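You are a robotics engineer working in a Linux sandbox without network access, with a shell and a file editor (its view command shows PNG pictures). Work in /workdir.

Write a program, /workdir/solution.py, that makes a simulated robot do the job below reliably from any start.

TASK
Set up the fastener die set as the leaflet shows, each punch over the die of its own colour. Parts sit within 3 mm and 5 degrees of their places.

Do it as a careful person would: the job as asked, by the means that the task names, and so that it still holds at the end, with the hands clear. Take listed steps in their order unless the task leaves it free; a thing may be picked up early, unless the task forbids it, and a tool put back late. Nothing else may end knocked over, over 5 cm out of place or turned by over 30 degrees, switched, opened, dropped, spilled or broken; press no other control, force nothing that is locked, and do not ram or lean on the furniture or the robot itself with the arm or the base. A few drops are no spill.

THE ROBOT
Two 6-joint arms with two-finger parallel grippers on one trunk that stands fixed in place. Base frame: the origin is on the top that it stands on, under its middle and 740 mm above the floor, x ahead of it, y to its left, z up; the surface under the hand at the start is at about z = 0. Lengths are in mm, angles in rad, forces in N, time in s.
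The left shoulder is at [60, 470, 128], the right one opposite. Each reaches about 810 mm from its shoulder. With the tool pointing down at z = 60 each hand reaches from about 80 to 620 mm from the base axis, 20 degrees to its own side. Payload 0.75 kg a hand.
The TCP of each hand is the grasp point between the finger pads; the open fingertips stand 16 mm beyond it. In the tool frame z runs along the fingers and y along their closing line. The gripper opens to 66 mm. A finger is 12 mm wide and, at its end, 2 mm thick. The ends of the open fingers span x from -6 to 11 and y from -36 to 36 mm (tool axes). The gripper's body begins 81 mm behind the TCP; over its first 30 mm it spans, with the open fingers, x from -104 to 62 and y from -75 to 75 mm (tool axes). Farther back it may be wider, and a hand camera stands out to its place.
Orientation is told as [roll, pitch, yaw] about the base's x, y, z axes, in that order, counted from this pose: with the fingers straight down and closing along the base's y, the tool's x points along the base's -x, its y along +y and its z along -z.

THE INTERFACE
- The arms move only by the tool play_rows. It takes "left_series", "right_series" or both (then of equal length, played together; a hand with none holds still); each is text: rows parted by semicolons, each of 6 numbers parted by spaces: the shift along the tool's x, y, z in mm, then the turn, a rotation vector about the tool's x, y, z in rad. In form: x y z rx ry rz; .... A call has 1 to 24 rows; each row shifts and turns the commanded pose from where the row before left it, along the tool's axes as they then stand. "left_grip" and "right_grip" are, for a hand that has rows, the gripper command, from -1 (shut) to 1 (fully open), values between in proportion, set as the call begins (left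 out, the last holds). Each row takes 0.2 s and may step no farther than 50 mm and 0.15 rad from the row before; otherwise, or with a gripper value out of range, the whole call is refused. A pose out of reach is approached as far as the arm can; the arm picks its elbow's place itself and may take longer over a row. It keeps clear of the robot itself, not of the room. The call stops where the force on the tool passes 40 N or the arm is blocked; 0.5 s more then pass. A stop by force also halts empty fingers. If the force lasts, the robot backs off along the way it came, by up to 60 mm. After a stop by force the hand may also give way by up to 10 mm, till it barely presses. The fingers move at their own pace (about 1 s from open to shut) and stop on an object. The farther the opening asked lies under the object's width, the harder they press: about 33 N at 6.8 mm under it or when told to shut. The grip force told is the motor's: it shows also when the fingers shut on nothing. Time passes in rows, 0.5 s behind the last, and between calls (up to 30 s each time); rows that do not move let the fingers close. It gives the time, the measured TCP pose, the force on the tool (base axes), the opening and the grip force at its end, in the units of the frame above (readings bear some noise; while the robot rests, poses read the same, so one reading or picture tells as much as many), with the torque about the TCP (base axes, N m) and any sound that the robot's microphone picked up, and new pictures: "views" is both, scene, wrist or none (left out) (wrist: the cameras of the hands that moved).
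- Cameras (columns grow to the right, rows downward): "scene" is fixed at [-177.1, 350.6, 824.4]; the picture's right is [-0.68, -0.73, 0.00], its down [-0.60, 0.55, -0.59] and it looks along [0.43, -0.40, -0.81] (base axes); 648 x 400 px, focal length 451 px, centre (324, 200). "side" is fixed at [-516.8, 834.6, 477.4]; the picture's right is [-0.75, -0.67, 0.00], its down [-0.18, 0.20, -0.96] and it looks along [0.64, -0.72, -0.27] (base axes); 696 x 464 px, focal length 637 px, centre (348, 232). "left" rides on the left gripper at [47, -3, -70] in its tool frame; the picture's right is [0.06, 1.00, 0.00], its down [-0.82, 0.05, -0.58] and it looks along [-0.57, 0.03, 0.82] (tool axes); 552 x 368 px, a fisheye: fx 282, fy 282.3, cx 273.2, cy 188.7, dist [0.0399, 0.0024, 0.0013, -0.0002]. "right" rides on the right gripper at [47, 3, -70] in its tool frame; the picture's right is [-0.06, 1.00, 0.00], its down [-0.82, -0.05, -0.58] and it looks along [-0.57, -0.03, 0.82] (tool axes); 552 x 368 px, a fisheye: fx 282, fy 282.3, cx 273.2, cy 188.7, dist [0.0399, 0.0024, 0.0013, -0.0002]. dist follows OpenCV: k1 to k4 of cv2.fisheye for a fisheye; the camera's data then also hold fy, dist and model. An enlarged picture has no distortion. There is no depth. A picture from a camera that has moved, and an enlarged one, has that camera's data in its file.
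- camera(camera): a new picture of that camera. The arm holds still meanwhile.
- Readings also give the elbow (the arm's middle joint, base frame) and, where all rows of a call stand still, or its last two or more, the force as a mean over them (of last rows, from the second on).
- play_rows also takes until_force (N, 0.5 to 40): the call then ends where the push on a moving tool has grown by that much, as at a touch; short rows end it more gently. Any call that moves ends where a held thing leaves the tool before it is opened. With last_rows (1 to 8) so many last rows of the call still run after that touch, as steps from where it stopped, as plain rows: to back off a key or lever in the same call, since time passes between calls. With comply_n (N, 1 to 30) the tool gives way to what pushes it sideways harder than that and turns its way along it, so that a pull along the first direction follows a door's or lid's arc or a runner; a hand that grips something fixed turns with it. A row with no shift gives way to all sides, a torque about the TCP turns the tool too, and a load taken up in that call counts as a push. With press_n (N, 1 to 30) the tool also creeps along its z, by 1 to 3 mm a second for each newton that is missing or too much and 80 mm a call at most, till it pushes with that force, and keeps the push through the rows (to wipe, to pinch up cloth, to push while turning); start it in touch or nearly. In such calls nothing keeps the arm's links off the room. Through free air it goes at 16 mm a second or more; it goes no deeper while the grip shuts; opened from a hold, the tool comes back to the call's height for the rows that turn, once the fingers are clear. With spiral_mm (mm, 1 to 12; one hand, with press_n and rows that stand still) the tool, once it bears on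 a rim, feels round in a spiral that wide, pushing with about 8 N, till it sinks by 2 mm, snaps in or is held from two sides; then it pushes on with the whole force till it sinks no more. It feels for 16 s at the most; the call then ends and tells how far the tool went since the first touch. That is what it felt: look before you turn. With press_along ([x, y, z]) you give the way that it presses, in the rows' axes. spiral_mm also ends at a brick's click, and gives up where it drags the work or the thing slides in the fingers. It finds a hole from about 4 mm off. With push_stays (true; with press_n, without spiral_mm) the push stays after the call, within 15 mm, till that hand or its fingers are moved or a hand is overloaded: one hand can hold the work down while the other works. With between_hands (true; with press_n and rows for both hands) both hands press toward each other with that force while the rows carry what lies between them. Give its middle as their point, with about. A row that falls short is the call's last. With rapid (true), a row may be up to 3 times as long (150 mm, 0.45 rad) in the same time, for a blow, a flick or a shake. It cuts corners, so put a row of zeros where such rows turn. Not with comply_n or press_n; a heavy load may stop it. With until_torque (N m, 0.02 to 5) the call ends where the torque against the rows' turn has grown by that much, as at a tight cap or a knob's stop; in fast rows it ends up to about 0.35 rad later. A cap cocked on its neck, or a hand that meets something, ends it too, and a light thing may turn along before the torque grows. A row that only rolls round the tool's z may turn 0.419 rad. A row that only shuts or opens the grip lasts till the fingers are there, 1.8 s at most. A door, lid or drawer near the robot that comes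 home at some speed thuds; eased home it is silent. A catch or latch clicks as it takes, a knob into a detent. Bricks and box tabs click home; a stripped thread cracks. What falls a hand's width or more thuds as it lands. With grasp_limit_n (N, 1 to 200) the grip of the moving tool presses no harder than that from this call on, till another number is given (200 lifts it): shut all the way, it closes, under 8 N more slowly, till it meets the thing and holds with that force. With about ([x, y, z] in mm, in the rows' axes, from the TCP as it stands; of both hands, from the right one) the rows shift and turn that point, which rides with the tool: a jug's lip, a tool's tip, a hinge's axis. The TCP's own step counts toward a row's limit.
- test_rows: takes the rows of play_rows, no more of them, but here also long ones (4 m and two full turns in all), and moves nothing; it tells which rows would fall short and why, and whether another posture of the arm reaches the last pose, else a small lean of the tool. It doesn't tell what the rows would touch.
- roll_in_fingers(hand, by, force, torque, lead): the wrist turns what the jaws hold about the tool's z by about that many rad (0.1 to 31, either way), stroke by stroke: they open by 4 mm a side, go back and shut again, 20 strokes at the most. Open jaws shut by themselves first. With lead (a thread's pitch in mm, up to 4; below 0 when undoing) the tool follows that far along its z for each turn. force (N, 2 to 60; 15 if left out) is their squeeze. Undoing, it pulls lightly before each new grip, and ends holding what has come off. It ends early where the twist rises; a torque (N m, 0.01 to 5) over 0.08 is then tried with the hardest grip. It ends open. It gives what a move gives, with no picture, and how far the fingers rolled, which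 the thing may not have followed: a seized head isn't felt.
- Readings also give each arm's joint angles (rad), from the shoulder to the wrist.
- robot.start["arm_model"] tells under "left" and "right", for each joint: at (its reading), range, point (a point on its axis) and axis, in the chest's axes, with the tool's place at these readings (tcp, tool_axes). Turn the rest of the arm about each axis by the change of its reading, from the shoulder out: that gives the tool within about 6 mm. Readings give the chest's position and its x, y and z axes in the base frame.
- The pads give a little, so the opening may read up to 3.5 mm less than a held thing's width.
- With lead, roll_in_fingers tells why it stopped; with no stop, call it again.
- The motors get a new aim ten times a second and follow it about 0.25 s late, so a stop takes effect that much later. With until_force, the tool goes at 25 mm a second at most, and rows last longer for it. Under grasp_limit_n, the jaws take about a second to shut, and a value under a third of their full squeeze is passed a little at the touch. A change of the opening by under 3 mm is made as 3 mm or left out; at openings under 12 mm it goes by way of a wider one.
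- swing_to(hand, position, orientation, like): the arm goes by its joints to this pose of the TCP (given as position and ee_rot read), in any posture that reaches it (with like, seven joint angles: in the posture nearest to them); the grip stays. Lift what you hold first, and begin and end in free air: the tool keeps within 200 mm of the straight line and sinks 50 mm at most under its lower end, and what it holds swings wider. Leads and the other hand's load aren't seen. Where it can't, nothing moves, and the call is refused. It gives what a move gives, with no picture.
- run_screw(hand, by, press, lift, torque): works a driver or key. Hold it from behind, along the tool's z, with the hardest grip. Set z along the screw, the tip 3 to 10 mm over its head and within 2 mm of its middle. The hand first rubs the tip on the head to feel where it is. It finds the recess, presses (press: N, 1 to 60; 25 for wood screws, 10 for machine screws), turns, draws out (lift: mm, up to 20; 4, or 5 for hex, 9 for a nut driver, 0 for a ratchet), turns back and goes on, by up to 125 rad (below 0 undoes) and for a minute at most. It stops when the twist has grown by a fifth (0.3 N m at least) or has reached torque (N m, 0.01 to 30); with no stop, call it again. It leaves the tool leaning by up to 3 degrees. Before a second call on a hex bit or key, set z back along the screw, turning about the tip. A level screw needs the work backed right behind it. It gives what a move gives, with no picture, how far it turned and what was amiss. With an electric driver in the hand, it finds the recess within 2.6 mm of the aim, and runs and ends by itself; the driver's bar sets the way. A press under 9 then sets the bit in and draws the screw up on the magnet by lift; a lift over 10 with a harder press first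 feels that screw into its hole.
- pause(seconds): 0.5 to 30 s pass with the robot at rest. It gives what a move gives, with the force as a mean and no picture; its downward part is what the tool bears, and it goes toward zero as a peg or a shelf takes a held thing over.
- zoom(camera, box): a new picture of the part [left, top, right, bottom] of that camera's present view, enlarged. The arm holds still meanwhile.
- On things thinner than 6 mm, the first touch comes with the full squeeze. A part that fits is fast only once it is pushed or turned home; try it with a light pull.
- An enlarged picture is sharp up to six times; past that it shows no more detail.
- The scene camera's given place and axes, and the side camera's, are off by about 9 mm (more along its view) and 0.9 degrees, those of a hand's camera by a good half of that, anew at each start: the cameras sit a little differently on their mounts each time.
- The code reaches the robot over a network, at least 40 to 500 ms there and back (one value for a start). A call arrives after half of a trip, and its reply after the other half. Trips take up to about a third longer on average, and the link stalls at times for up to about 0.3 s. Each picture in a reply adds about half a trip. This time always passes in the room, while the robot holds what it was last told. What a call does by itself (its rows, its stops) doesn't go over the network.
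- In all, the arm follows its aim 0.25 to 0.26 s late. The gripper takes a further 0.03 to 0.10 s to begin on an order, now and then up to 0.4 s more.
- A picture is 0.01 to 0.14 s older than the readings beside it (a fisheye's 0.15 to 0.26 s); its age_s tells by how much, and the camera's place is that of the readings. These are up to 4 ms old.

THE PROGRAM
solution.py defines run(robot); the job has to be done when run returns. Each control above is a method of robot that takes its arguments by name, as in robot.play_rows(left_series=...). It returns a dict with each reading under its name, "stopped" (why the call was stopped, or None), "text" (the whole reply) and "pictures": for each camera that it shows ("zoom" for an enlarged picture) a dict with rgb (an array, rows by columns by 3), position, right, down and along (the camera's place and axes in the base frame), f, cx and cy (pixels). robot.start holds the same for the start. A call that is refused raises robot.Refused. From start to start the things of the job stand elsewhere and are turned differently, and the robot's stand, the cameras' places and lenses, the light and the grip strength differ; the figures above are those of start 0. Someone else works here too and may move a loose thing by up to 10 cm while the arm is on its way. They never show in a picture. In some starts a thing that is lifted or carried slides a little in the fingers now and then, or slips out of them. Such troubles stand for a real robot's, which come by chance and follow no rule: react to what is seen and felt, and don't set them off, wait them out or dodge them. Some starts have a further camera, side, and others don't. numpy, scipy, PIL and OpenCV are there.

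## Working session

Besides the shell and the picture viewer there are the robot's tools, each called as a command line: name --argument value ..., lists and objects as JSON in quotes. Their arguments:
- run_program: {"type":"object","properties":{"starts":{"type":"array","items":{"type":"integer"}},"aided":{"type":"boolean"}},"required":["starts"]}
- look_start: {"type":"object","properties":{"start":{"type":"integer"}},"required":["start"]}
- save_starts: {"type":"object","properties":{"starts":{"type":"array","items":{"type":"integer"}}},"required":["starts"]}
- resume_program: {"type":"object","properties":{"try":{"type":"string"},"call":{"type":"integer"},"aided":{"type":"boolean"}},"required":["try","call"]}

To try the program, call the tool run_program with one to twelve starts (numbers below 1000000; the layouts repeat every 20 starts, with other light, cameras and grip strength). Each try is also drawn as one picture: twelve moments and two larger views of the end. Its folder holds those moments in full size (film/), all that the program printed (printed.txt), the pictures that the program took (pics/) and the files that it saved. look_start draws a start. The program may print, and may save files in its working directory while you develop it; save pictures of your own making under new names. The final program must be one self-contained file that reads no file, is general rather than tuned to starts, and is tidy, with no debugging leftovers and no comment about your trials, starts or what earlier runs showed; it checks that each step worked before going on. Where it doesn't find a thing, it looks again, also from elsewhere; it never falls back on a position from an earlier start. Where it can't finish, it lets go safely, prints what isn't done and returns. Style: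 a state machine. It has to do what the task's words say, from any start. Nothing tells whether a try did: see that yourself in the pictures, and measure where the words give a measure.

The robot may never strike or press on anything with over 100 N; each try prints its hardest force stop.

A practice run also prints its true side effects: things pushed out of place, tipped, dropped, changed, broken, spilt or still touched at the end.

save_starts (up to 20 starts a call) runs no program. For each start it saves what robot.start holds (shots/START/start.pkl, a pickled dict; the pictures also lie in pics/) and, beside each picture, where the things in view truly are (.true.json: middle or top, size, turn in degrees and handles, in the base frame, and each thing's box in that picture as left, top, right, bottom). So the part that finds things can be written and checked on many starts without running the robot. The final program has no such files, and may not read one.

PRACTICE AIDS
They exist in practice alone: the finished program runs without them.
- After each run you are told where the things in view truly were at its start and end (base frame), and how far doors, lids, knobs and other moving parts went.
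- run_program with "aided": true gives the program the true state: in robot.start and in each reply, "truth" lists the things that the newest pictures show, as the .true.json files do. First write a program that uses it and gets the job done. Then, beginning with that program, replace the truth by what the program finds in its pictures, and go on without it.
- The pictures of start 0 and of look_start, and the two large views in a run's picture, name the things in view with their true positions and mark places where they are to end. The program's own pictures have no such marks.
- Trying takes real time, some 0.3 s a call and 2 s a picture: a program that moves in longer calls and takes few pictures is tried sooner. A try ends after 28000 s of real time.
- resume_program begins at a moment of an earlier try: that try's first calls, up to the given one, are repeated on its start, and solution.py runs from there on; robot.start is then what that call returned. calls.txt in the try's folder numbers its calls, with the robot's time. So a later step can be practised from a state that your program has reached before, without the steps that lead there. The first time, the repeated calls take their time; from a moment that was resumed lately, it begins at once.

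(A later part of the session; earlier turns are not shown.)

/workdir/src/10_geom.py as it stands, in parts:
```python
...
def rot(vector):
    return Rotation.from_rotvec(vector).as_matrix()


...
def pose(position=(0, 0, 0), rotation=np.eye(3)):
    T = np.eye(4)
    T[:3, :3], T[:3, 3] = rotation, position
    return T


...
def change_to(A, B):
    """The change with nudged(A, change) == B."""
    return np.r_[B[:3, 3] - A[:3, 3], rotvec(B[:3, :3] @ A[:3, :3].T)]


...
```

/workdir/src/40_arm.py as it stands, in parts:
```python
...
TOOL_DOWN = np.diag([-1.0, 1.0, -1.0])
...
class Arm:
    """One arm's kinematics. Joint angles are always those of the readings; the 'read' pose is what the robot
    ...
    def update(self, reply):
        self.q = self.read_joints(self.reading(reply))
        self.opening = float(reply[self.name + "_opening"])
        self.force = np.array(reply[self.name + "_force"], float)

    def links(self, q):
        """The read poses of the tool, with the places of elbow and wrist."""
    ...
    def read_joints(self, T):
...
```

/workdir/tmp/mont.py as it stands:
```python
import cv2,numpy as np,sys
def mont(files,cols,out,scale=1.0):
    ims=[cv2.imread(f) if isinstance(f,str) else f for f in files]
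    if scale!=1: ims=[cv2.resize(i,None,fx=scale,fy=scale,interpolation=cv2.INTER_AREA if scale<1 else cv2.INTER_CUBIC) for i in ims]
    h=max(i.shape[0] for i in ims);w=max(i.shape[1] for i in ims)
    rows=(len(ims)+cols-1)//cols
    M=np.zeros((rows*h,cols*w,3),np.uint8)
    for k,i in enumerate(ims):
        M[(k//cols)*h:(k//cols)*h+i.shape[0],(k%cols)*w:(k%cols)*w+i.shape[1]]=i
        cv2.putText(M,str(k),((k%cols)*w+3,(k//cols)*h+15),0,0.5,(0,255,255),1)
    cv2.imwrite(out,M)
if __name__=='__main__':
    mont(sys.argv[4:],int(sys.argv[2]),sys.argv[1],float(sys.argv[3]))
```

```bash
cd /workdir && for s in 0 20; do grep -v fine runs/006_start$s/say.txt | cut -c1-190; done; grep fine runs/006_start20/say.txt | head -32 | cut -c1-200
```

```text
6 cal [1.02 0.1  1.31 0.32 1.53 0.95] err [ 0.3   1.84 -4.65] 0.851564107624939 1.0 [-15.89  -6.45   4.64  -1.31   0.99  -3.65]
11 cal [ 1.64 -0.35  2.22 -1.04  0.49 -2.66] err [-1.85  1.86  1.22] 0.3863936334193813 1.0 [ 3.37 -2.38  1.15 -1.07  3.39  0.22]
16 cal [ 0.77 -0.47  2.41  1.61  0.47  1.62] err [2.98 2.33 1.56] 0.7563941443254014 1.0 [11.46 -3.83  7.21 -0.23 -0.92  0.42]
21 cal [ 1.63  0.64  0.67 -0.88  1.71 -2.29] err [  1.34  -1.71 -15.31] 0.8572831965973357 0.9972375690607734 [-0.57  2.53  0.37  0.2   1.    0.2 ]
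26 cal [ 1.46 -0.17  2.12 -0.62  0.55  2.85] err [-1.19  2.48  0.93] 0.8731133886641339 1.0 [ 0.09 -0.4   0.02  0.1   0.02  0.03]
30 cal [ 0.8   0.01  1.82  0.58  0.89 -2.71] err [ 1.04  1.72 -0.67] 0.8130655328157746 0.9217877094972067 [ 0.06 -0.13  0.12 -0.19 -0.06  0.06]
30 [263.08  -7.68   0.  ] [ 0.43  0.15  0.35 -2.21 -0.81  3.87]
92 die 6.5 0 0 far 6 sup 0.85 1.00 [224.45 205.95  11.58] [ 0.16 -0.04] inhand [ 2.81  3.18 61.69] [-0.13  0.02] open 36.0 0.0 [-3.3  6.5 -0.2]
101 arr [ 0.18  0.83 -0.26]
110   open 7 sup 0.87 1.00 [224.57 205.78  11.5 ] [ 0.09 -0.12] inhand [ 3.95  0.53 16.98] [-0.28 -0.06] open 36.0 0.1 [ 1.6 -4.5 -1.3]
113   shut 8 sup 0.61 0.71 [224.84 204.37   8.94] [ 2.25 -3.43] inhand [ 2.11 -0.16 19.23] [-4.17 -0.18] open 18.6 32.3 [ 2.6 -6.9 -0.2]
116   lift 9 sup 0.64 0.70 [225.18 205.21  48.54] [ 2.69 -3.59] inhand [ 1.88  0.05 18.68] [-4.32  0.17] open 18.6 33.3 [-0.6  0.  -4.8]
119 down [ 0.36  0.09 -0.91]
122   released 10 sup 0.54 1.00 [223.39 203.95   9.73] [ 2.28 -2.76] inhand [ 1.85 -0.24 20.06] [-7.74  0.59] open 31.6 0.1 [0.8 0.1 2.1]
126 die 0 0 0 far 11 sup 0.52 1.00 [222.9  204.84  10.11] [ 2.2  -2.89] inhand [ 4.07 -0.5  54.49] [-3.71  0.05] open 35.6 0.1 [-4.3  5.6 -0.4]
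129 arr [-0.05  0.23  0.02]
131   open 12 sup 0.85 1.00 [222.77 205.01  11.44] [ 0.16 -0.18] inhand [ 3.4 -0.1  8.7] [-0.21  0.1 ] open 35.6 0.0 [ 0.2 -1.6  2.6]
134   shut 13 sup 0.86 0.62 [222.83 204.99  11.62] [ 0.06 -0.13] inhand [ 2.5  -0.13  7.63] [0.17 0.07] open 18.6 32.9 [-1.8 -0.2  2.1]
137   lift 14 sup 0.62 0.66 [224.25 204.83  50.51] [ 2.15 -3.67] inhand [ 1.73 -0.09  9.27] [-3.83 -0.05] open 18.6 33.1 [-0.2  0.5 -5.7]
144 down [-0.34  0.58 -0.6 ]
147   released 15 sup 0.86 1.00 [222.51 204.71  11.54] [ 0.13 -0.05] inhand [ 1.86 -0.51  9.02] [-3.71  0.05] open 31.6 0.1 [ 0.8 -1.5  2.8]
151 die 6.5 0 2 far 16 sup 0.85 1.00 [222.51 204.81  11.45] [ 0.11 -0.1 ] inhand [ 2.97  1.28 60.42] [-0.07 -0.1 ] open 35.6 0.1 [-3.8  5.4 -1.5]
157 arr [ 0.24 -0.94  1.84]
166   open 17 sup 0.90 1.00 [222.66 204.71  11.66] [ 0.12 -0.  ] inhand [ 0.36  0.29 15.85] [0.08 0.21] open 35.6 0.0 [-1.5  0.9 -5.6]
169   shut 18 sup 0.93 0.70 [222.85 204.82  11.77] [-0.04 -0.04] inhand [ 0.6   0.16 16.61] [ 0.04 -0.23] open 18.6 33.4 [-3.2  1.1  0.5]
172   lift 19 sup 0.91 0.70 [223.47 205.63  50.87] [-0.18 -0.13] inhand [ 0.77 -0.03 16.17] [ 0.14 -0.22] open 18.6 33.1 [-1.2  1.3 -4.6]
178 down [ 0.77 -0.45  0.02]
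181   released 20 sup 0.88 1.00 [223.24 203.48  11.53] [ 0.19 -0.04] inhand [ 1.05 -1.15 16.66] [-0.1   0.13] open 31.6 0.1 [ 0.4  1.1 -1.1]
185 die 6.5 0 -2 far 21 sup 0.86 1.00 [223.25 203.35  11.52] [ 0.11 -0.06] inhand [ 3.49  0.21 61.08] [-0.17  0.19] open 35.6 0.0 [-3.6  6.5 -0.8]
188 arr [-0.18  0.77 -0.04]
193   open 22 sup 0.89 1.00 [223.49 203.51  11.63] [ 0.07 -0.11] inhand [ 5.82  0.11 16.22] [-0.25 -0.13] open 35.6 0.2 [-3.3  5.3  0.3]
196   shut 23 sup 0.60 0.73 [223.59 202.38   8.96] [ 2.09 -3.94] inhand [ 4.47 -0.26 18.73] [-4.3  -0.23] open 18.6 32.8 [-2.9  6.5  0.3]
199   lift 24 sup 0.59 0.74 [223.84 202.91  49.17] [ 2.18 -4.01] inhand [ 4.83 -0.15 18.87] [-4.28 -0.12] open 18.6 33.2 [ 0.3  0.4 -5.2]
208 down [ 0.49 -0.37 -0.34]
211   released 25 sup 0.84 1.00 [223.31 204.21  11.39] [ 0.12 -0.04] inhand [ 4.36  0.2  17.76] [-4.36  0.01] open 31.6 0.0 [-0.5  0.   1.2]
216 die 4.6 45 0 far 26 sup 0.85 1.00 [222.83 203.82  12.16] [-0.05 -0.11] inhand [ 8.73  0.67 60.12] [-40.84  -0.14] open 35.6 0.1 [ 1.4 -6.9 -2.5]
225 arr [-1.7  -1.57  0.31]
228   open 27 sup 0.88 1.00 [223.5  204.18  11.51] [-0.09  0.  ] inhand [ 7.36  0.53 14.21] [-40.25  -0.35] open 35.6 0.1 [-0.6  0.5 -6.4]
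231   shut 28 sup 0.45 0.79 [225.25 203.49  10.5 ] [-0.8  -6.88] inhand [ 7.94 -0.65 15.72] [-43.95  -4.51] open 18.6 33.2 [-0.4  4.4 -0.2]
234   lift 29 sup 0.39 0.81 [225.22 202.11  47.12] [  1.41 -10.8 ] inhand [ 6.93 -0.23 18.62] [-46.51  -5.23] open 18.6 33.0 [-2.9 -0.8 -5.8]
6 cal [1.02 0.1  1.31 0.32 1.53 0.95] err [-1.33 -0.13 -1.85] 0.8599064188815801 1.0 [ -4.04 -10.14   4.44  -1.43   1.06  -3.16]
11 cal [ 1.63 -0.35  2.22 -1.04  0.48 -2.66] err [ 1.85  2.38 -1.18] 0.8540687281303193 1.0 [ 9.76  7.45  0.24  0.43 -0.73  1.58]
14 cal [ 1.64  0.61  0.75 -0.87  1.7  -2.24] err [ -1.34  -2.51 -11.84] 0.8650936131412489 0.9779005524861878 [-2.21  2.19 -0.93 -0.12  0.41 -0.06]
19 cal [ 0.85 -0.24  2.38  1.51  0.45  1.67] err [ 0.18 -0.41  4.22] 0.8111333307915867 1.0 [-0.96  0.27 -0.38 -0.09  0.02  0.02]
22 cal [ 1.43 -0.19  2.15 -0.61  0.52  2.83] err [ 1.64 -0.68 -0.81] 0.8740911848108861 1.0 [-0.44 -0.18 -0.24  0.01  0.    0.  ]
26 cal [ 0.82 -0.01  1.86  0.57  0.87 -2.69] err [ 0.71  1.37 -0.66] 0.8155095882771815 0.9415041782729805 [-0.05  0.18 -0.23 -0.05 -0.06  0.07]
26 [263.02  -7.87   0.  ] [ 0.44  0.15  0.34 -2.17 -0.77  3.5 ]
88 die 6.5 0 0 far 6 sup 0.85 1.00 [224.69 205.86  11.99] [ 0.11 -0.19] inhand [ 4.78  1.28 61.59] [-0.01 -0.05] open 36.1 0.1 [-3.8  5.3 -1.1]
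97 arr [ 0.69 -0.89  0.59]
101   open 7 sup 0.84 1.00 [224.78 205.74  11.78] [ 0.02 -0.11] inhand [ 3.61 -0.07 16.82] [-0.06  0.11] open 36.1 0.1 [ 3.9 -4.4 -1.8]
104   shut 8 sup 0.89 0.70 [224.41 205.63  11.88] [-0.07 -0.27] inhand [ 3.22 -0.22 16.4 ] [-0.14 -0.17] open 18.6 33.5 [ 4.6 -5.8  0.3]
107   lift 9 sup 0.90 0.70 [223.51 208.32  50.51] [ 0.1  -0.76] inhand [ 3.35 -0.23 16.66] [ 0.04 -0.2 ] open 18.6 32.0 [-1.3  0.6 -4.9]
114 down [-0.32 -0.11 -0.31]
117   released 10 sup 0.81 1.00 [222.87 203.99  11.71] [ 0.11 -0.06] inhand [ 3.26 -0.34 16.65] [-0.02  0.04] open 31.5 0.2 [0.1 1.  2.7]
121 die 0 0 0 far 11 sup 0.87 1.00 [222.74 203.85  11.79] [ 0.12 -0.1 ] inhand [ 4.71  0.27 54.99] [-0.33  0.06] open 35.6 0.0 [ 1.1 -0.2  3.7]
123 arr [-0.39 -0.78 -0.02]
132   open 12 sup 0.85 1.00 [222.61 203.88  11.56] [ 0.08 -0.13] inhand [ 4.42 -0.08 10.11] [-0.22 -0.01] open 35.6 0.1 [-4.5  4.7 -0.3]
135   shut 13 sup 0.86 0.65 [222.47 203.74  11.82] [ 0.3  -0.11] inhand [ 4.28 -0.13  9.76] [-0.33  0.24] open 18.6 33.1 [-5.   4.8 -0.1]
138   lift 14 sup 0.89 0.65 [222.27 204.91  52.11] [ 0.21 -0.06] inhand [ 4.28 -0.02  9.61] [-0.06  0.15] open 18.6 33.2 [-0.9 -0.6 -5.8]
147 down [ 0.64  1.12 -0.02]
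150   released 15 sup 0.86 1.00 [223.48 204.94  11.94] [ 0.07 -0.11] inhand [4.3  0.08 9.64] [-0.32 -0.08] open 31.5 0.0 [-0.3 -1.3  0.4]
154 die 6.5 0 2 far 16 sup 0.86 1.00 [223.45 204.84  11.85] [ 0.06 -0.11] inhand [ 4.24 -0.24 62.33] [-0.31  0.03] open 35.6 0.0 [ 1.1  0.9 -4.8]
158 arr [-1.04  0.67  0.71]
165   open 17 sup 0.83 1.00 [223.49 204.67  11.89] [ 0.05 -0.14] inhand [ 1.45 -0.34 17.08] [-0.1  -0.01] open 35.6 0.1 [ 2.5 -6.3 -1.2]
168   shut 18 sup 0.37 0.74 [224.4  203.98   9.52] [-1.5  -4.21] inhand [ 0.33 -0.43 19.45] [-2.68 -3.57] open 18.6 32.6 [ 1.7 -5.2  0.1]
171   lift 19 sup 0.63 0.73 [225.92 206.62  49.77] [ 2.39 -4.02] inhand [ 0.07 -0.12 19.16] [-4.39 -0.14] open 18.6 33.1 [-0.2  1.1 -6.3]
180 down [ 0.12 -0.68 -0.5 ]
183   released 20 sup 0.83 1.00 [222.67 203.96  11.58] [ 0.2  -0.06] inhand [ 0.35  0.61 18.43] [-4.64 -0.24] open 31.5 0.0 [ 0.5 -2.9  2.3]
187 die 6.5 0 -2 far 21 sup 0.87 1.00 [222.6  203.93  11.64] [ 0.09 -0.17] inhand [ 3.97  0.37 62.5 ] [-0.45 -0.08] open 35.6 0.1 [-3.7  5.8 -1. ]
190 arr [-0.39  0.51  0.21]
196   open 22 sup 0.81 1.00 [222.53 204.02  11.82] [ 0.13 -0.12] inhand [ 5.51  0.34 15.73] [-0.09  0.08] open 35.6 0.1 [ 1.1 -0.5  3.4]
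199   shut 23 sup 0.85 0.70 [222.21 203.96  11.81] [-0.08 -0.23] inhand [ 5.15 -0.15 15.35] [-0.07 -0.16] open 18.6 32.8 [ 2.6 -2.7  2.9]
202   lift 24 sup 0.63 0.71 [222.43 204.41  48.77] [ 2.24 -3.82] inhand [ 4.14  0.   17.42] [-4.21 -0.3 ] open 18.6 33.0 [ 0.   0.5 -6. ]
205 down [-0.19  0.33 -0.69]
208   released 25 sup 0.83 1.00 [222.19 204.76  11.64] [ 0.14 -0.02] inhand [ 4.74 -0.16 16.65] [-4.48 -0.03] open 31.5 0.0 [ 1.9 -1.5  3.8]
213 die 4.6 45 0 far 26 sup 0.85 1.00 [221.89 204.39  12.67] [-0.05 -0.06] inhand [ 6.74  1.66 60.14] [-40.75  -0.02] open 35.6 0.0 [ 2.3 -6.4 -2.6]
216 arr [-0.11 -1.04 -0.88]
225   open 27 sup 0.84 1.00 [222.59 204.45  12.12] [-0.05  0.05] inhand [ 6.    0.24 13.62] [-40.45   0.16] open 35.6 0.0 [-2.7  3.2 -0.5]
228   shut 28 sup 0.48 0.81 [221.49 205.6   12.5 ] [4.64 0.55] inhand [ 6.57  0.32 12.22] [-41.76   4.35] open 18.6 32.9 [-2.5  2.1  0.5]
231   lift 29 sup 0.44 0.81 [220.42 204.1   50.32] [ 4.84 -4.85] inhand [ 5.54 -0.34 14.74] [-44.75   1.65] open 18.6 33.1 [-3.5 -0.6 -6. ]
236 down [-0.79 -0.27  0.54]
239   released 30 sup 0.50 1.00 [222.15 203.29  12.31] [-1.58 -3.99] inhand [ 5.74  0.28 15.07] [-46.4   -1.78] open 31.5 0.1 [ 0.9 -0.1 -1.1]
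244 die 5 -35 0 far 31 sup 0.73 1.00 [222.96 202.97  11.56] [-1.06 -3.13] inhand [ 2.14 -6.2  59.73] [30.53 -1.55] open 35.6 0.1 [-5.4  7.2 -0.2]
247 arr [-0.1   0.45 -0.67]
253   open 32 sup 0.93 1.00 [223.07 202.77  11.8 ] [-0.88 -2.43] inhand [ 0.49 -0.42 13.69] [31.56 -1.98] open 35.6 0.0 [-0.7  2.4 -3.3]
256   shut 33 sup 0.95 0.73 [222.73 202.3   11.9 ] [-0.75 -1.05] inhand [ 0.48 -0.26 13.41] [32.49 -1.31] open 18.6 32.9 [ 1.  -0.8  0.1]
259   lift 34 sup 0.96 0.72 [222.56 203.31  48.41] [-0.42 -1.01] inhand [ 0.34 -0.06 13.95] [32.53 -1.01] open 18.6 32.8 [-0.3  0.4 -5.9]
263 down [-0.05  0.51  0.39]
266   released 35 sup 0.95 1.00 [222.98 203.9   11.89] [-0.18  0.45] inhand [-0.22 -0.06 14.04] [32.81 -1.03] open 31.5 0.1 [-0.2  0.9  1.9]
270 spring 8 0 0 far 36 sup 0.14 1.00 [376.1   33.33  20.06] [-0.37 -0.05] inhand [ 2.36  0.13 62.29] [ 0.68 -0.24] open 37.5 0.0 [-5.9  8.4 -0.7]
279 arr [ 1.28 -0.44  3.2 ]
286   open 37 sup 0.15 1.00 [375.61  34.45  21.74] [ 0.22 -0.2 ] inhand [ 5.21  0.51 16.39] [-0.41 -0.02] open 37.5 0.1 [ 5.8 -7.5 -2. ]
289   shut 38 sup 0.12 0.51 [374.96  35.77  22.91] [-5.76  3.56] inhand [ 6.13  0.49 15.55] [ 6.24 -2.96] open 0.0 25.7 [-0.8  1.5 -3.2]
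292   lift 39 sup 0.15 0.57 [373.47  37.79  62.05] [-7.66  6.14] inhand [ 7.48  0.62 13.99] [ 9.8  -3.29] open 0.0 25.7 [-0.3  0.2 -3.9]
298 down [-0.78  2.32 -4.68]
301   released 40 sup 0.15 1.00 [374.96  32.05  18.81] [3.07 1.24] inhand [ 4.5  -1.49 10.37] [ 9.94 -0.17] open 34.0 0.1 [-12.4  14.5  -0.4]
305 spring -5 0 0 far 41 sup 0.10 1.00 [375.39  31.87  19.19] [2.85 1.17] inhand [16.6   0.54 51.31] [-0.73  2.92] open 38.0 0.0 [ 11.4 -14.8   0.6]
307 arr [-1.34  1.12 -7.25]
311   open 42 sup 0.16 1.00 [376.19  30.32  17.21] [3.57 0.21] inhand [ 1.88 -0.15  7.86] [-1.95  3.17] open 38.0 0.2 [  8.8 -12.5  -2. ]
314   shut 43 sup 0.18 0.26 [376.54  30.26  16.62] [4.26 0.22] inhand [1.14 0.02 8.55] [-2.54  3.73] open 0.0 25.4 [  9.  -13.   -1.3]
317   lift 44 sup 0.12 0.26 [379.25  28.89  59.75] [4.91 0.53] inhand [-0.24  0.68 10.33] [-3.15  4.58] open 0.0 25.7 [-0.9  0.3 -4.1]
326 down [ 0.12 -0.49  0.36]
329   released 45 sup 0.13 1.00 [376.23  31.97  19.18] [-0.54 -1.75] inhand [-1.2   1.23 11.32] [-4.64  3.21] open 34.0 0.0 [-7.2  9.5  0.7]
333 punch 11.25 0 0 far 46 sup 0.83 1.00 [305.52 -40.76  18.85] [-0.23 -0.16] inhand [-0.87  1.35 66.86] [0.5  0.16] open 34.0 0.0 [-7.7 16.8 -3.1]
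337 arr [ 1.64 -1.66  1.27]
346   open 47 sup 0.75 1.00 [305.13 -40.8   19.21] [ 0.5  -0.07] inhand [ 4.53  1.78 28.42] [-0.56 -0.68] open 34.0 0.1 [-2.6  4.7 -3.2]
349   shut 48 sup 0.51 0.77 [306.58 -41.56  17.77] [-3.87  0.91] inhand [ 2.79  0.89 30.67] [3.8  0.41] open 17.7 32.6 [-2.9  6.2  0.4]
352   lift 49 sup 0.47 0.79 [309.67 -40.22  50.65] [-5.21 -0.03] inhand [-0.39  0.8  34.18] [5.5  0.02] open 17.7 33.1 [-4.1  7.7 -0.4]
356   carried 50 sup 0.56 0.82 [302.57 196.3   68.93] [-4.65  4.55] inhand [-0.65  0.66 34.71] [ 5.73 -1.33] open 17.7 32.8 [ 5.8 -6.6  0.3]
364 down [ 1.56 -0.12 -0.31]
367   released 51 sup 0.37 1.00 [300.93 202.12  16.04] [ 0.7  -0.23] inhand [ 1.15  1.13 37.83] [ 5.32 -0.69] open 30.6 0.1 [-1.4 -0.2  1.3]
371 punch 11.25 0 0 far 52 sup 0.50 1.00 [299.41 205.4   15.92] [ 0.75 -0.17] inhand [ 9.3   3.42 68.42] [-0.94  0.26] open 34.5 0.1 [ 6.8 -5.9 -0.2]
380 arr [ 0.47 -0.75  0.79]
386   open 53 sup 0.77 1.00 [299.24 205.62  18.95] [0.02 0.89] inhand [ 3.53 -0.46 18.23] [1.  0.6] open 34.5 0.1 [ 2.   0.5 -4. ]
389   shut 54 sup 0.68 0.63 [299.6  205.17  18.91] [1.41 1.98] inhand [ 3.76 -0.5  19.04] [0.77 2.28] open 17.5 33.3 [ 2.6 -1.3  0.5]
392   lift 55 sup 0.62 0.62 [299.41 205.22  58.89] [-0.09  3.79] inhand [ 3.65 -0.69 18.74] [3.17 2.1 ] open 17.5 32.9 [ 0.6  0.9 -4.9]
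401 down [ 0.25 -0.95  0.6 ]
404   released 56 sup 0.87 1.00 [300.31 200.74  18.99] [-0.32  0.3 ] inhand [ 5.03  0.28 19.7 ] [3.48 1.96] open 30.6 0.0 [-0.9 -1.1  2.1]
408 punch 4 0 0 far 57 sup 0.82 1.00 [300.31 200.97  18.98] [-0.19  0.18] inhand [ 6.22 -0.26 60.51] [0.25 0.18] open 34.5 0.0 [ 4.8 -6.9 -1.4]
414 arr [ 0.14 -0.24 -0.73]
416   open 58 sup 0.78 1.00 [300.32 200.54  19.01] [-0.11  0.67] inhand [ 3.18 -0.2  13.13] [0.58 0.34] open 34.5 0.0 [ 1.8 -1.2  3.3]
419   shut 59 sup 0.71 0.62 [300.85 200.14  18.57] [0.32 1.86] inhand [ 2.8  -0.17 13.58] [1.34 1.35] open 17.5 33.2 [0.3 0.  4.6]
422   lift 60 sup 0.71 0.62 [299.79 201.92  57.11] [0.72 1.39] inhand [ 2.81 -0.62 13.51] [1.06 1.25] open 17.5 32.4 [-0.7  0.5 -5.5]
425 down [-0.4  -0.74 -0.28]
428   released 61 sup 0.78 1.00 [299.71 200.18  19.02] [-0.07  0.8 ] inhand [ 3.57 -0.01 13.49] [1.65 1.6 ] open 31.5 0.2 [-0.5  0.   1.9]
432 punch -3 0 0 far 62 sup 0.83 1.00 [299.67 200.33  19.05] [-0.16  0.34] inhand [ 4.16  0.76 53.33] [0.12 0.14] open 34.5 0.2 [ 4.4 -6.6  0.3]
436 arr [ 0.14 -0.3   0.81]
439   open 63 sup 0.76 1.00 [299.47 200.23  19.09] [0.03 0.59] inhand [ 3.4  -0.18  7.07] [0.42 0.45] open 34.5 0.1 [ 0.4 -1.9  2.9]
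442   shut 64 sup 0.46 0.59 [300.03 199.14  16.47] [-2.05 -0.39] inhand [ 1.19 -1.11  8.69] [ 1.03 -2.09] open 15.0 33.6 [-1.1 -1.1  1.7]
445   lift 65 sup 0.40 0.60 [301.05 200.03  55.62] [-3.21 -0.12] inhand [-0.65 -0.7   8.78] [ 2.23 -3.04] open 15.0 34.0 [ 0.6 -0.6 -5.2]
454 down [ 1.04 -1.03  0.6 ]
457   released 66 sup 0.77 1.00 [300.65 202.98  19.17] [0.83 2.32] inhand [3.25 1.07 9.52] [ 3.57 -1.02] open 30.6 0.0 [1.2 0.3 2.5]
461 punch 11.25 45 0 far 67 sup 0.60 1.00 [301.49 200.57  18.45] [0.34 1.35] inhand [17.93  0.75 67.58] [-40.65   1.06] open 34.5 0.0 [ 4.2 -4.8  0.8]
465 arr [0.68 1.47 0.03]
474   open 68 sup 0.66 1.00 [301.81 201.04  19.34] [-0.72  0.47] inhand [11.24  0.35 17.05] [-40.03   0.29] open 34.5 0.0 [ 1.2 -0.2 -3.9]
477   shut 69 sup 0.62 0.75 [301.92 198.4   19.98] [-1.25  1.02] inhand [ 9.8  -0.05 18.71] [-39.55   0.39] open 17.5 33.2 [-0.7 -0.4 -0.7]
480   lift 70 sup 0.64 0.75 [299.88 200.34  58.81] [-0.42  0.96] inhand [10.33 -0.65 18.56] [-39.77   1.36] open 17.5 33.2 [-0.5 -0.6 -3.3]
489 down [ 0.68 -0.69  0.14]
492   released 71 sup 0.46 1.00 [301.7  198.61  19.06] [-1.82  4.84] inhand [ 9.12 -0.16 19.66] [-35.92   2.38] open 30.6 0.0 [-0.5  0.1  1.4]
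28 fine 0 0 [ 1.51  0.14 -0.93 -0.12 -0.16 -0.25] [-2.22 -0.06  3.25 -1.64 -6.16 -6.46] [  2.36 -14.8  -12.     2.7    0.9    6.25   5.61   7.58   9.58   3.88   1.87   5.33]
29 fine 0 1 [-0.5  -0.78 -0.08 -0.08  0.07  0.28] [ 0.92  1.39 -2.04  1.62 -0.14  5.73] [  1.91 -14.8  -10.7    1.89   0.96   3.59   5.55   7.58   9.54   3.21   1.88   4.78]
30 fine 0 2 [-0.79  0.03  0.11  0.17  0.21  0.3 ] [ 0.6   1.89 -3.5   2.06  5.81  5.67] [  1.61 -15.75  -8.95   1.27   0.96   0.8    5.84   8.51  11.27   3.68   1.88   7.47]
31 fine 0 3 [-0.28  0.34 -0.96  0.15  0.06 -0.23] [ 0.32  0.88  1.77 -0.16  0.17 -3.73] [  1.49 -16.14  -9.88   1.31   0.88   2.31   5.91   8.68  10.98   3.65   1.95   6.74]
32 fine 1 0 [ 0.74  0.1  -1.24  0.41  0.02  0.08] [-0.37  6.64 -6.82 -2.64  6.99  1.42] [  1.49 -20.68  -4.28   1.31  -1.3    1.4    5.91   7.51  11.28   3.65   3.47   6.56]
33 fine 1 1 [-1.56 -0.57 -3.47  0.33  0.18 -0.16] [ 3.27  6.39  1.07  0.4  -0.88  0.36] [ -0.59 -24.08  -5.02   1.11  -1.06   1.21   5.49   8.98  11.26   3.58   3.35   6.63]
34 fine 1 2 [ 0.83  0.21 -1.93  0.27 -0.06 -0.1 ] [-0.52  4.59 -1.11 -2.9   0.47 -1.98] [ -0.34 -26.61  -4.36   2.2   -1.21   2.15   5.39   9.4   10.99   3.14   3.27   6.46]
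35 fine 1 3 [-0.87  0.83 -1.26 -0.09  0.07  0.45] [ 0.21 -4.29 11.33  1.85 -7.98  7.81] [ -0.43 -24.18 -10.85   1.62   0.96  -1.48   5.37   9.2    9.07   2.88   2.35   5.18]
36 fine 2 0 [ 0.06 -0.28  2.57 -0.11 -0.08 -0.03] [ 0.26 -1.94 -5.43 -0.45  5.02 -0.1 ] [ -0.55 -22.98  -7.52   1.76  -0.44  -1.43   5.4    9.53   8.29   2.83   1.72   5.17]
37 fine 2 1 [ 0.66 -0.07  1.86 -0.16  0.02 -0.03] [-1.83 -1.48 -3.77  1.56  2.84 -2.5 ] [ -0.55 -22.15  -5.55   1.33  -1.08  -1.43   5.4    9.63   8.91   2.65   2.01   5.17]
38 fine 2 2 [ 0.97  0.35 -0.12 -0.01 -0.02 -0.04] [-1.99  0.16  0.17 -0.25 -0.58 -2.62] [  0.4  -22.24  -5.64   1.39  -0.97  -0.2    5.62   9.63   8.89   2.62   1.97   5.48]
39 fine 2 3 [-0.42  0.87 -1.73  0.14  0.06 -0.04] [ 0.06 -0.8   7.15  0.03 -3.7  -0.75] [  0.37 -22.24  -5.64   1.39  -0.2    0.09   5.62   9.63   8.89   2.62   2.37   5.53]
40 fine 3 0 [ 0.07  0.99 -1.82  0.42  0.02  0.07] [ 0.2   2.56  1.9  -2.8   2.38  1.59] [  0.24 -24.29  -7.14   1.39  -0.97  -0.97   5.64   9.86   9.04   2.62   2.2    5.47]
41 fine 3 1 [ 0.75 -0.33  0.28 -0.08 -0.14  0.06] [-0.47  0.55 -1.82 -1.58 -1.    0.7 ] [  0.24 -24.62  -6.09   2.04  -0.7   -1.3    5.64   9.88   8.97   2.75   2.11   5.57]
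42 fine 3 2 [-0.84  0.89 -0.56  0.23  0.24  0.08] [-0.04 -0.1   2.06  2.1   3.47  1.1 ] [  0.27 -24.56  -7.16   1.4   -1.48  -1.72   5.64   9.88   8.54   2.64   1.87   5.67]
43 fine 3 3 [-0.55 -0.87  1.78 -0.12 -0.29 -0.22] [ 3.23 -1.51 -3.5  -3.75  0.98 -0.36] [  0.27 -24.56  -5.5    2.5   -1.68  -1.59   5.64   9.88   8.11   2.21   1.94   5.65]
44 fine 4 0 [-0.46  0.03  0.32 -0.12  0.04  0.07] [ 0.23 -2.22  2.59  1.5  -1.95  1.35] [  0.15 -23.16  -6.88   2.15  -1.3   -2.18   5.66  10.29   8.26   2.12   2.07   5.48]
45 fine 4 1 [-0.06  0.22  0.34 -0.11 -0.09  0.07] [ 0.16 -2.93  3.7  -0.58 -3.17  1.36] [  0.15 -21.51  -8.77   2.29  -0.73  -2.7    5.66  10.51   8.4    2.07   2.23   5.6 ]
46 fine 4 2 [-0.06  0.23  0.13 -0.01 -0.03  0.07] [ 0.09 -1.28  1.67 -0.41 -0.79  1.38] [  0.15 -20.75  -9.66   2.37  -0.59  -3.23   5.66  10.56   8.44   2.09   2.26   5.67]
47 fine 4 3 [-0.06  0.23  0.13 -0.01 -0.03  0.07] [ 0.09 -1.28  1.67 -0.41 -0.79  1.38] [  0.15 -20.01 -10.51   2.44  -0.46  -3.75   5.66  10.6    8.47   2.11   2.28   5.72]
48 fine 5 0 [ 0.65 -1.2   0.22 -0.07  0.08 -0.02] [-0.88  4.79 -8.67  1.71  3.39 -1.35] [  0.15 -24.    -4.19   1.98  -1.5   -2.88   5.66  10.47   9.42   2.05   2.53   5.68]
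49 fine 5 1 [-0.34  0.23 -2.27  0.19  0.09 -0.03] [ 0.43  2.56  3.38  0.1  -2.33 -0.14] [ -0.16 -25.55  -6.29   1.95  -0.88  -2.81   5.63  11.01   9.26   2.06   2.41   5.7 ]
50 fine 5 2 [-0.34  0.39  1.04  0.16  0.01 -0.01] [ 0.7  -0.33 -2.96 -1.03  5.96  0.62] [ -0.5  -25.36  -4.68   1.95  -2.35  -2.81   5.74  10.99   8.71   2.06   2.05   5.7 ]
51 fine 5 3 [-0.53  0.34 -3.47  0.19  0.09 -0.15] [ 0.72  2.52  7.47  0.11 -6.3  -2.04] [ -0.78 -26.79  -8.42   1.93  -1.    -1.82   5.79  10.53   7.77   2.05   1.72   5.53]
52 fine 6 0 [-0.83  0.99 -2.25  0.4   0.34 -0.14] [-0.24  3.11  2.45  2.42  3.24 -3.05] [ -0.68 -28.7   -8.42   1.93  -1.66  -0.44   5.78  10.89   7.77   2.05   1.54   5.39]
53 fine 6 1 [ 0.43 -0.36  1.38 -0.41 -0.11  0.06] [-0.99 -4.32  2.55  1.19 -5.53 -0.06] [ -0.68 -26.11  -9.96   1.62  -0.66  -0.41   5.78  10.67   8.04   2.13   1.26   5.39]
54 fine 6 2 [-0.47 -0.88  1.39 -0.45 -0.27 -0.06] [ 1.97 -5.39  4.27 -0.98 -8.05  1.05] [ -1.68 -22.92 -12.24   1.84   0.68  -0.41   5.53  11.49   8.27   2.08   1.67   5.39]
55 fine 6 3 [-0.96 -0.37  0.88 -0.2  -0.13 -0.05] [ 2.29 -3.9   3.48 -0.58 -3.79  1.51] [ -2.69 -20.38 -14.2    1.97   1.29  -1.15   5.76  11.72   8.38   2.12   1.83   5.5 ]
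57 fine 0 0 [ 2.84 -1.34  7.25 -0.71 -0.99  0.02] [ -1.92 -16.79 -10.91  -2.35   6.46  -0.25] [ 1.57 -6.03 -4.27  3.05 -3.53  1.07  5.54 11.4   8.74  1.89  2.18  5.4 ]
58 fine 0 1 [-0.99 -0.1  -2.92  0.15  0.62  0.52] [-1.19  9.65  1.69  6.01 -1.43  4.84] [  2.19 -11.07  -5.51   0.07  -2.82   1.07   6.04   6.92   8.7    1.     2.16   5.4 ]
59 fine 0 2 [-0.93 -0.29 -0.06  0.12 -0.17 -0.29] [ 5.99 -2.18  2.3  -4.03 -1.04  2.87] [ -0.39 -10.02  -6.69   1.26  -2.36  -0.46   5.     6.15   9.76   1.     2.45   6.57]
60 fine 0 3 [ 0.32  0.37  0.11 -0.07  0.14 -0.39] [ -3.87   0.54  -0.91   2.89   1.52 -12.07] [  1.29 -10.25  -6.21   0.52  -2.79   4.68   3.95   6.02   9.62   1.     2.21   4.5 ]
```

```bash
cd /workdir && cat >> dev/dl.py <<'E'
def aims(run,name):
    """per call: index, control, aims of rows, q after"""
    L=pickle.load(open(run+'/log.pkl','rb')); st=L[0][2]; a=Arm(name,st); out=[]; C=None
    for i,(n,k,d) in enumerate(L):
        if 'left_position' not in d: continue
        a.update(d); A=[]
        if n=='swing_to' and k['hand']==name: C=pose(k['position'],Rotation.from_euler('xyz',k['orientation']).as_matrix()@TOOL_DOWN); A=[a.read_joints(C)]
        elif n=='play_rows' and name+'_series' in k:
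            for r in k[name+'_series'].split(';'):
                r=np.array(r.split(),float); C=C@pose(r[:3],rot(r[3:])); A.append(a.read_joints(C))
        elif C is not None: A=[a.read_joints(C)]
        if A: out.append((i,n,np.array(A),a.q.copy(),d))
    return a,out
E
cat > tmp/a.py <<'E'
exec(open('/workdir/dev/dl.py').read())
ims=[]
a,O=aims('runs/006_start20','left')
O=[o for o in O if 28<=o[0]<=55]
for j in range(6):
    im=np.full((300,900,3),255,np.uint8); q=np.array([o[3][j] for o in O]); c=np.array([o[2][-1,j] for o in O]); m=(c.max()+c.min())/2; k=min(280/np.ptp(np.r_[c,q]),8000); m=(np.r_[c,q].max()+np.r_[c,q].min())/2
    for g in np.arange(-.1,.1,.005): cv2.line(im,(0,int(150-g*k)),(900,int(150-g*k)),(230,230,230))
    for y,col in((q,(255,0,0)),(c,(0,0,255))):
        P=np.c_[20+np.arange(len(y))*31,150-(y-m)*k].astype(np.int32); cv2.polylines(im,[P],False,col)
        for p in P: cv2.circle(im,tuple(p.tolist()),3,col,-1)
    ims.append(im)
mont(ims,2,'tmp/m0.png')
for o in O[:10]: print(o[0],(np.delete(o[4]['left_joint angles'],2)-o[3])*1e3,o[4]['left_force'],o[4]['left_torque'])
print(O[5][4]['text'][:300])
E
python tmp/a.py
```

```text
28 [ 0.19 -0.86  0.98 -0.32 -0.26  0.64] [-4.4, 10.6, -2.5] [0.0, 0.04, -0.1]
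29 [-0.95 -0.32  0.27  1.43 -0.28 -1.55] [-4.6, 11.7, -4.3] [-0.07, -0.04, -0.11]
30 [-0.63 -0.82  0.73  0.99 -0.23 -1.49] [1.8, -6.4, 2.0] [0.0, 0.02, 0.09]
31 [-0.36  0.2  -1.54  1.21  1.41 -0.09] [3.5, -9.7, 1.8] [0.03, 0.08, 0.12]
32 [ 0.09  0.02  0.35  0.65  0.73 -2.11] [1.4, -2.9, 3.3] [0.08, 0.05, -0.11]
33 [ 0.46  0.26 -0.54  0.6  -0.41 -1.05] [4.5, -9.8, 2.4] [0.05, -0.03, 0.02]
34 [ 0.25  1.06  0.63  0.91  0.24 -0.71] [-1.1, 0.3, -4.5] [-0.09, 0.05, 0.09]
35 [-0.48  0.94  0.2   1.16 -0.31 -1.5 ] [3.7, -8.7, -0.3] [-0.06, -0.06, -0.09]
36 [-0.27  0.92 -0.63  1.46  1.95 -0.37] [-5.5, 11.4, -2.3] [-0.13, 0.02, 0.11]
37 [-0.18  0.46 -2.28  1.45  2.12 -0.96] [-0.2, -2.0, 2.8] [0.12, -0.04, 0.1]
t: 76.6
left_position: [256.8, 20.3, 124.8]
left_ee_rot: [-0.045, 0.014, -1.051]
left_force: [4.5, -9.8, 2.4]
left_torque: [0.05, -0.03, 0.02]
left_opening: 66.0
left_grip_force: 0.2
left_joint angles: [1.14, 0.497, 0.0, 1.204, 0.047, 1.45, 0.082]
left_elbow: [142.1, 293.1, 362.8]
right_position: [2
```

View /workdir/tmp/m0.png

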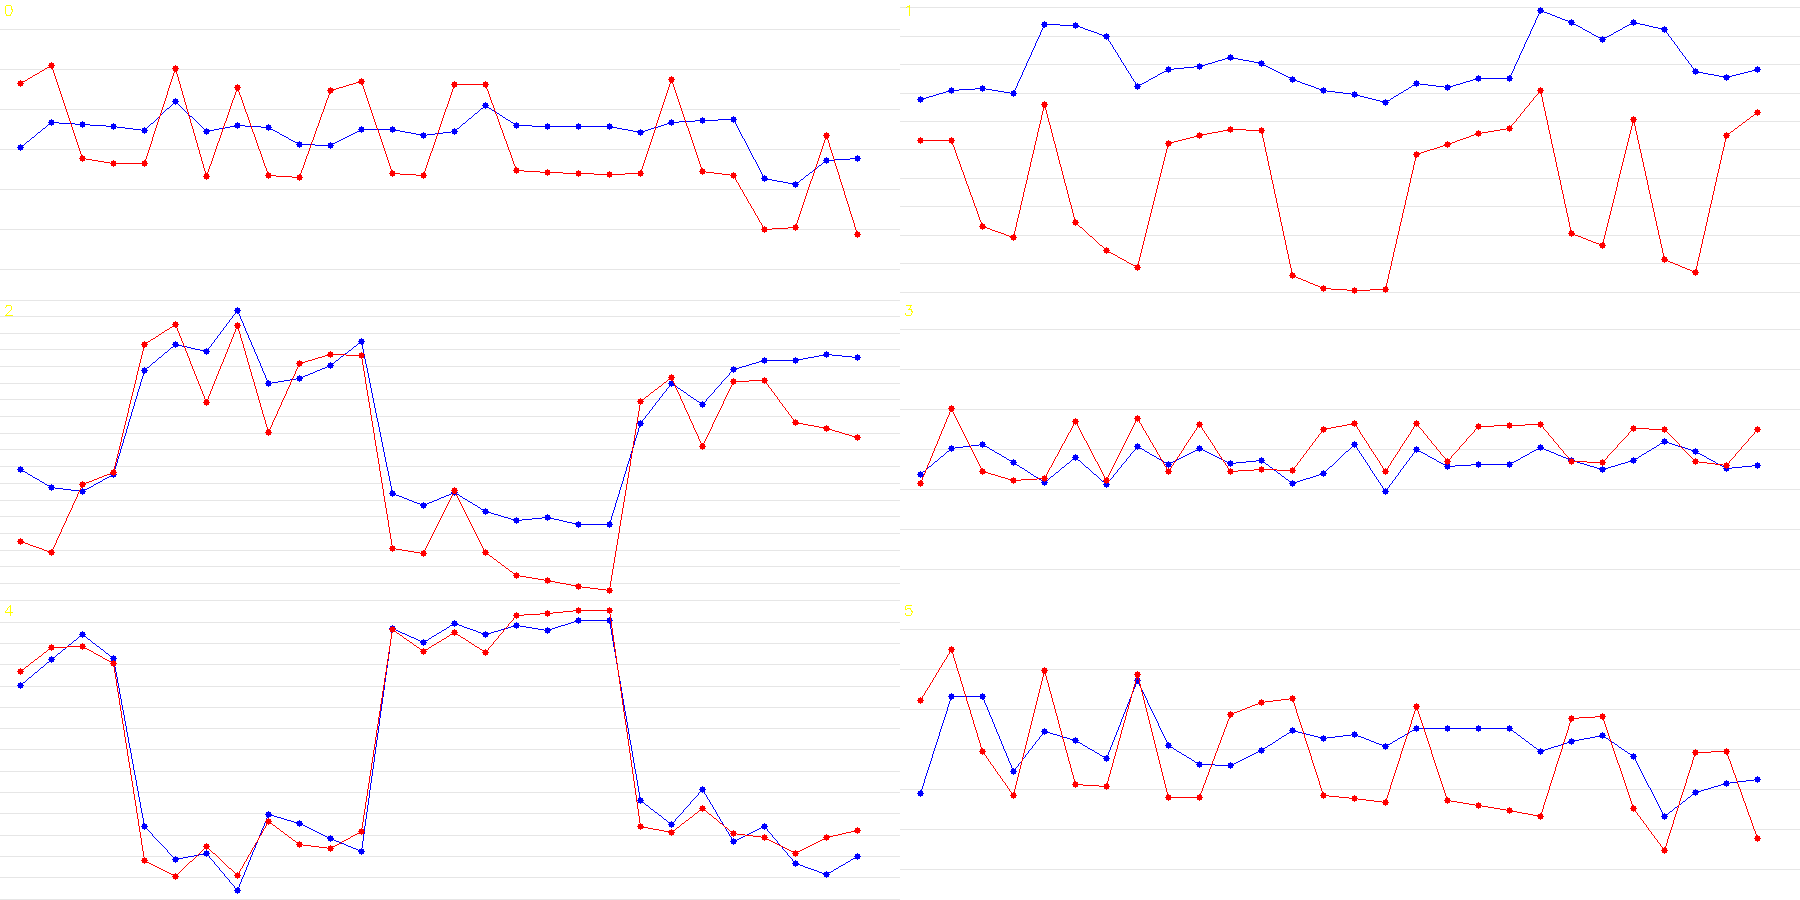

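```bash
cd /workdir && cat > tmp/a.py <<'E'
exec(open('/workdir/dev/dl.py').read())
ims=[]
a,O=aims('runs/006_start20','left')
O=[o for o in O if 28<=o[0]<=55]
def tau(o):
    T=a.links(o[3])[0]; J=np.array([change_to(T,a.links(o[3]+1e-5*e)[0])/1e-5 for e in np.eye(6)])*[1e-3,1e-3,1e-3,1,1,1]
    return J@np.r_[o[4]['left_force'],o[4]['left_torque']]
Tq=np.array([tau(o) for o in O]); Ld=np.array([o[2][-1]-o[3] for o in O])*1e3
R=[]
for j in range(6):
    p=np.polyfit(Tq[:,j],Ld[:,j],1); r=Ld[:,j]-np.polyval(p,Tq[:,j]); print(j,p,r.std()); R.append(r)
    im=np.full((400,500,3),255,np.uint8)
    for x,y in zip(Ld[:,j],Tq[:,j]): cv2.circle(im,(int(250+(x-Ld[:,j].mean())*14),int(200-(y-Tq[:,j].mean())/np.ptp(Tq[:,j])*300)),3,(255,0,0),-1)
    ims.append(im)
mont(ims,3,'tmp/m0.png')
R=np.array(R).T
for o,r in list(zip(O,R))[:22]: print(o[0],r,change_to(a.links(o[2][-1])[0],a.links(o[2][-1]-r/1e3)[0])*[1,1,1,1e3,1e3,1e3])
E
python tmp/a.py
```

```text
0 [-12.21  -0.51] 4.274778362423259
1 [ -2.17 -20.96] 11.38820871452614
2 [-3.65 -7.6 ] 4.867592897404137
3 [-3.26  1.81] 2.3923370550081247
4 [ 1.01 -0.23] 3.5579280308278727
5 [-57.33  -1.09] 2.8259078617334645
28 [ 7.96 16.08 -1.85 -3.29  1.12  7.04] [  2.75   1.88   7.43 -15.51  -3.8    1.13]
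29 [ 5.9  16.34  2.63  2.47  0.7   0.42] [  3.21   1.18   8.87 -16.86 -10.46   5.43]
30 [ 0.74 -5.2   2.48 -4.33 -1.37 -0.59] [-0.28 -0.58 -1.76  1.88  5.68  1.5 ]
31 [-1.22 -5.64 -1.96 -3.16  1.15  5.16] [-1.14 -0.46 -3.32  4.33  5.42 -6.14]
32 [-2.96  3.55  9.53 -1.34 -7.29  2.65] [-1.26 -1.38  4.6  -5.93 -1.28 -5.78]
33 [  3.24 -16.17   1.69   2.72  -1.53  -3.17] [ 2.04  0.66 -7.45 15.81  4.31  6.04]
34 [ -0.85 -12.03  -2.3   -0.63   1.98   2.63] [-0.45 -0.32 -6.62 10.84  5.69 -3.35]
35 [  7.18 -10.64  -5.29   1.77   5.7   -3.48] [ 3.57  1.51 -6.81 10.16  2.82 10.76]
36 [-4.35 10.02  5.95 -2.32 -3.91  0.55] [ -2.23  -1.4    6.78 -11.93  -3.04  -4.9 ]
37 [ 1.03  6.22  7.97  1.72 -4.52  3.02] [ 1.13 -0.42  5.43 -8.13 -5.77 -2.37]
38 [ 4.98  4.24  5.88 -3.08 -2.08  1.02] [ 2.06 -0.1   3.87 -8.63 -0.61  4.19]
39 [ 0.96  6.11 -2.63 -3.38  5.6   1.63] [ 0.02 -0.51  2.25 -9.7  -0.79 -0.05]
40 [ 2.13 -8.52 -2.97  0.55 -0.1   0.83] [ 0.91  0.79 -5.11 10.69  4.41  1.28]
41 [-3.85 -9.81 -2.05  3.59 -2.05 -2.82] [-1.3  -0.03 -5.53 14.18  2.83 -1.23]
42 [  2.74 -15.01  -5.29   0.48   1.    -3.77] [ 1.1   1.04 -8.95 17.88  7.75  6.53]
43 [-2.71 -7.47  2.41  0.27 -4.61  1.85] [-1.24 -0.38 -2.99  8.87  3.66 -4.77]
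44 [-3.76 11.06  4.    0.99  0.11 -3.85] [ -1.31  -1.13   6.69 -13.19  -7.14   0.06]
45 [-2.92 13.81  0.02 -0.84  2.17 -1.65] [ -1.47  -0.66   6.86 -14.79  -5.96  -1.15]
46 [-1.84 13.28  0.18  3.4   0.25 -5.03] [ -0.36   0.21   6.6  -10.81  -8.66   3.09]
47 [-0.71 13.98 -1.03  3.76  0.44 -1.51] [  0.12   0.68   6.58 -10.47  -9.03   0.7 ]
48 [ 3.81  3.16  8.9   2.02 -5.58 -3.28] [ 2.45  0.14  4.21 -4.89 -4.46  6.62]
49 [  6.39 -17.31  -3.34  -1.83   1.14  -1.4 ] [ 2.42  1.39 -9.5  17.02  9.87  8.02]
```

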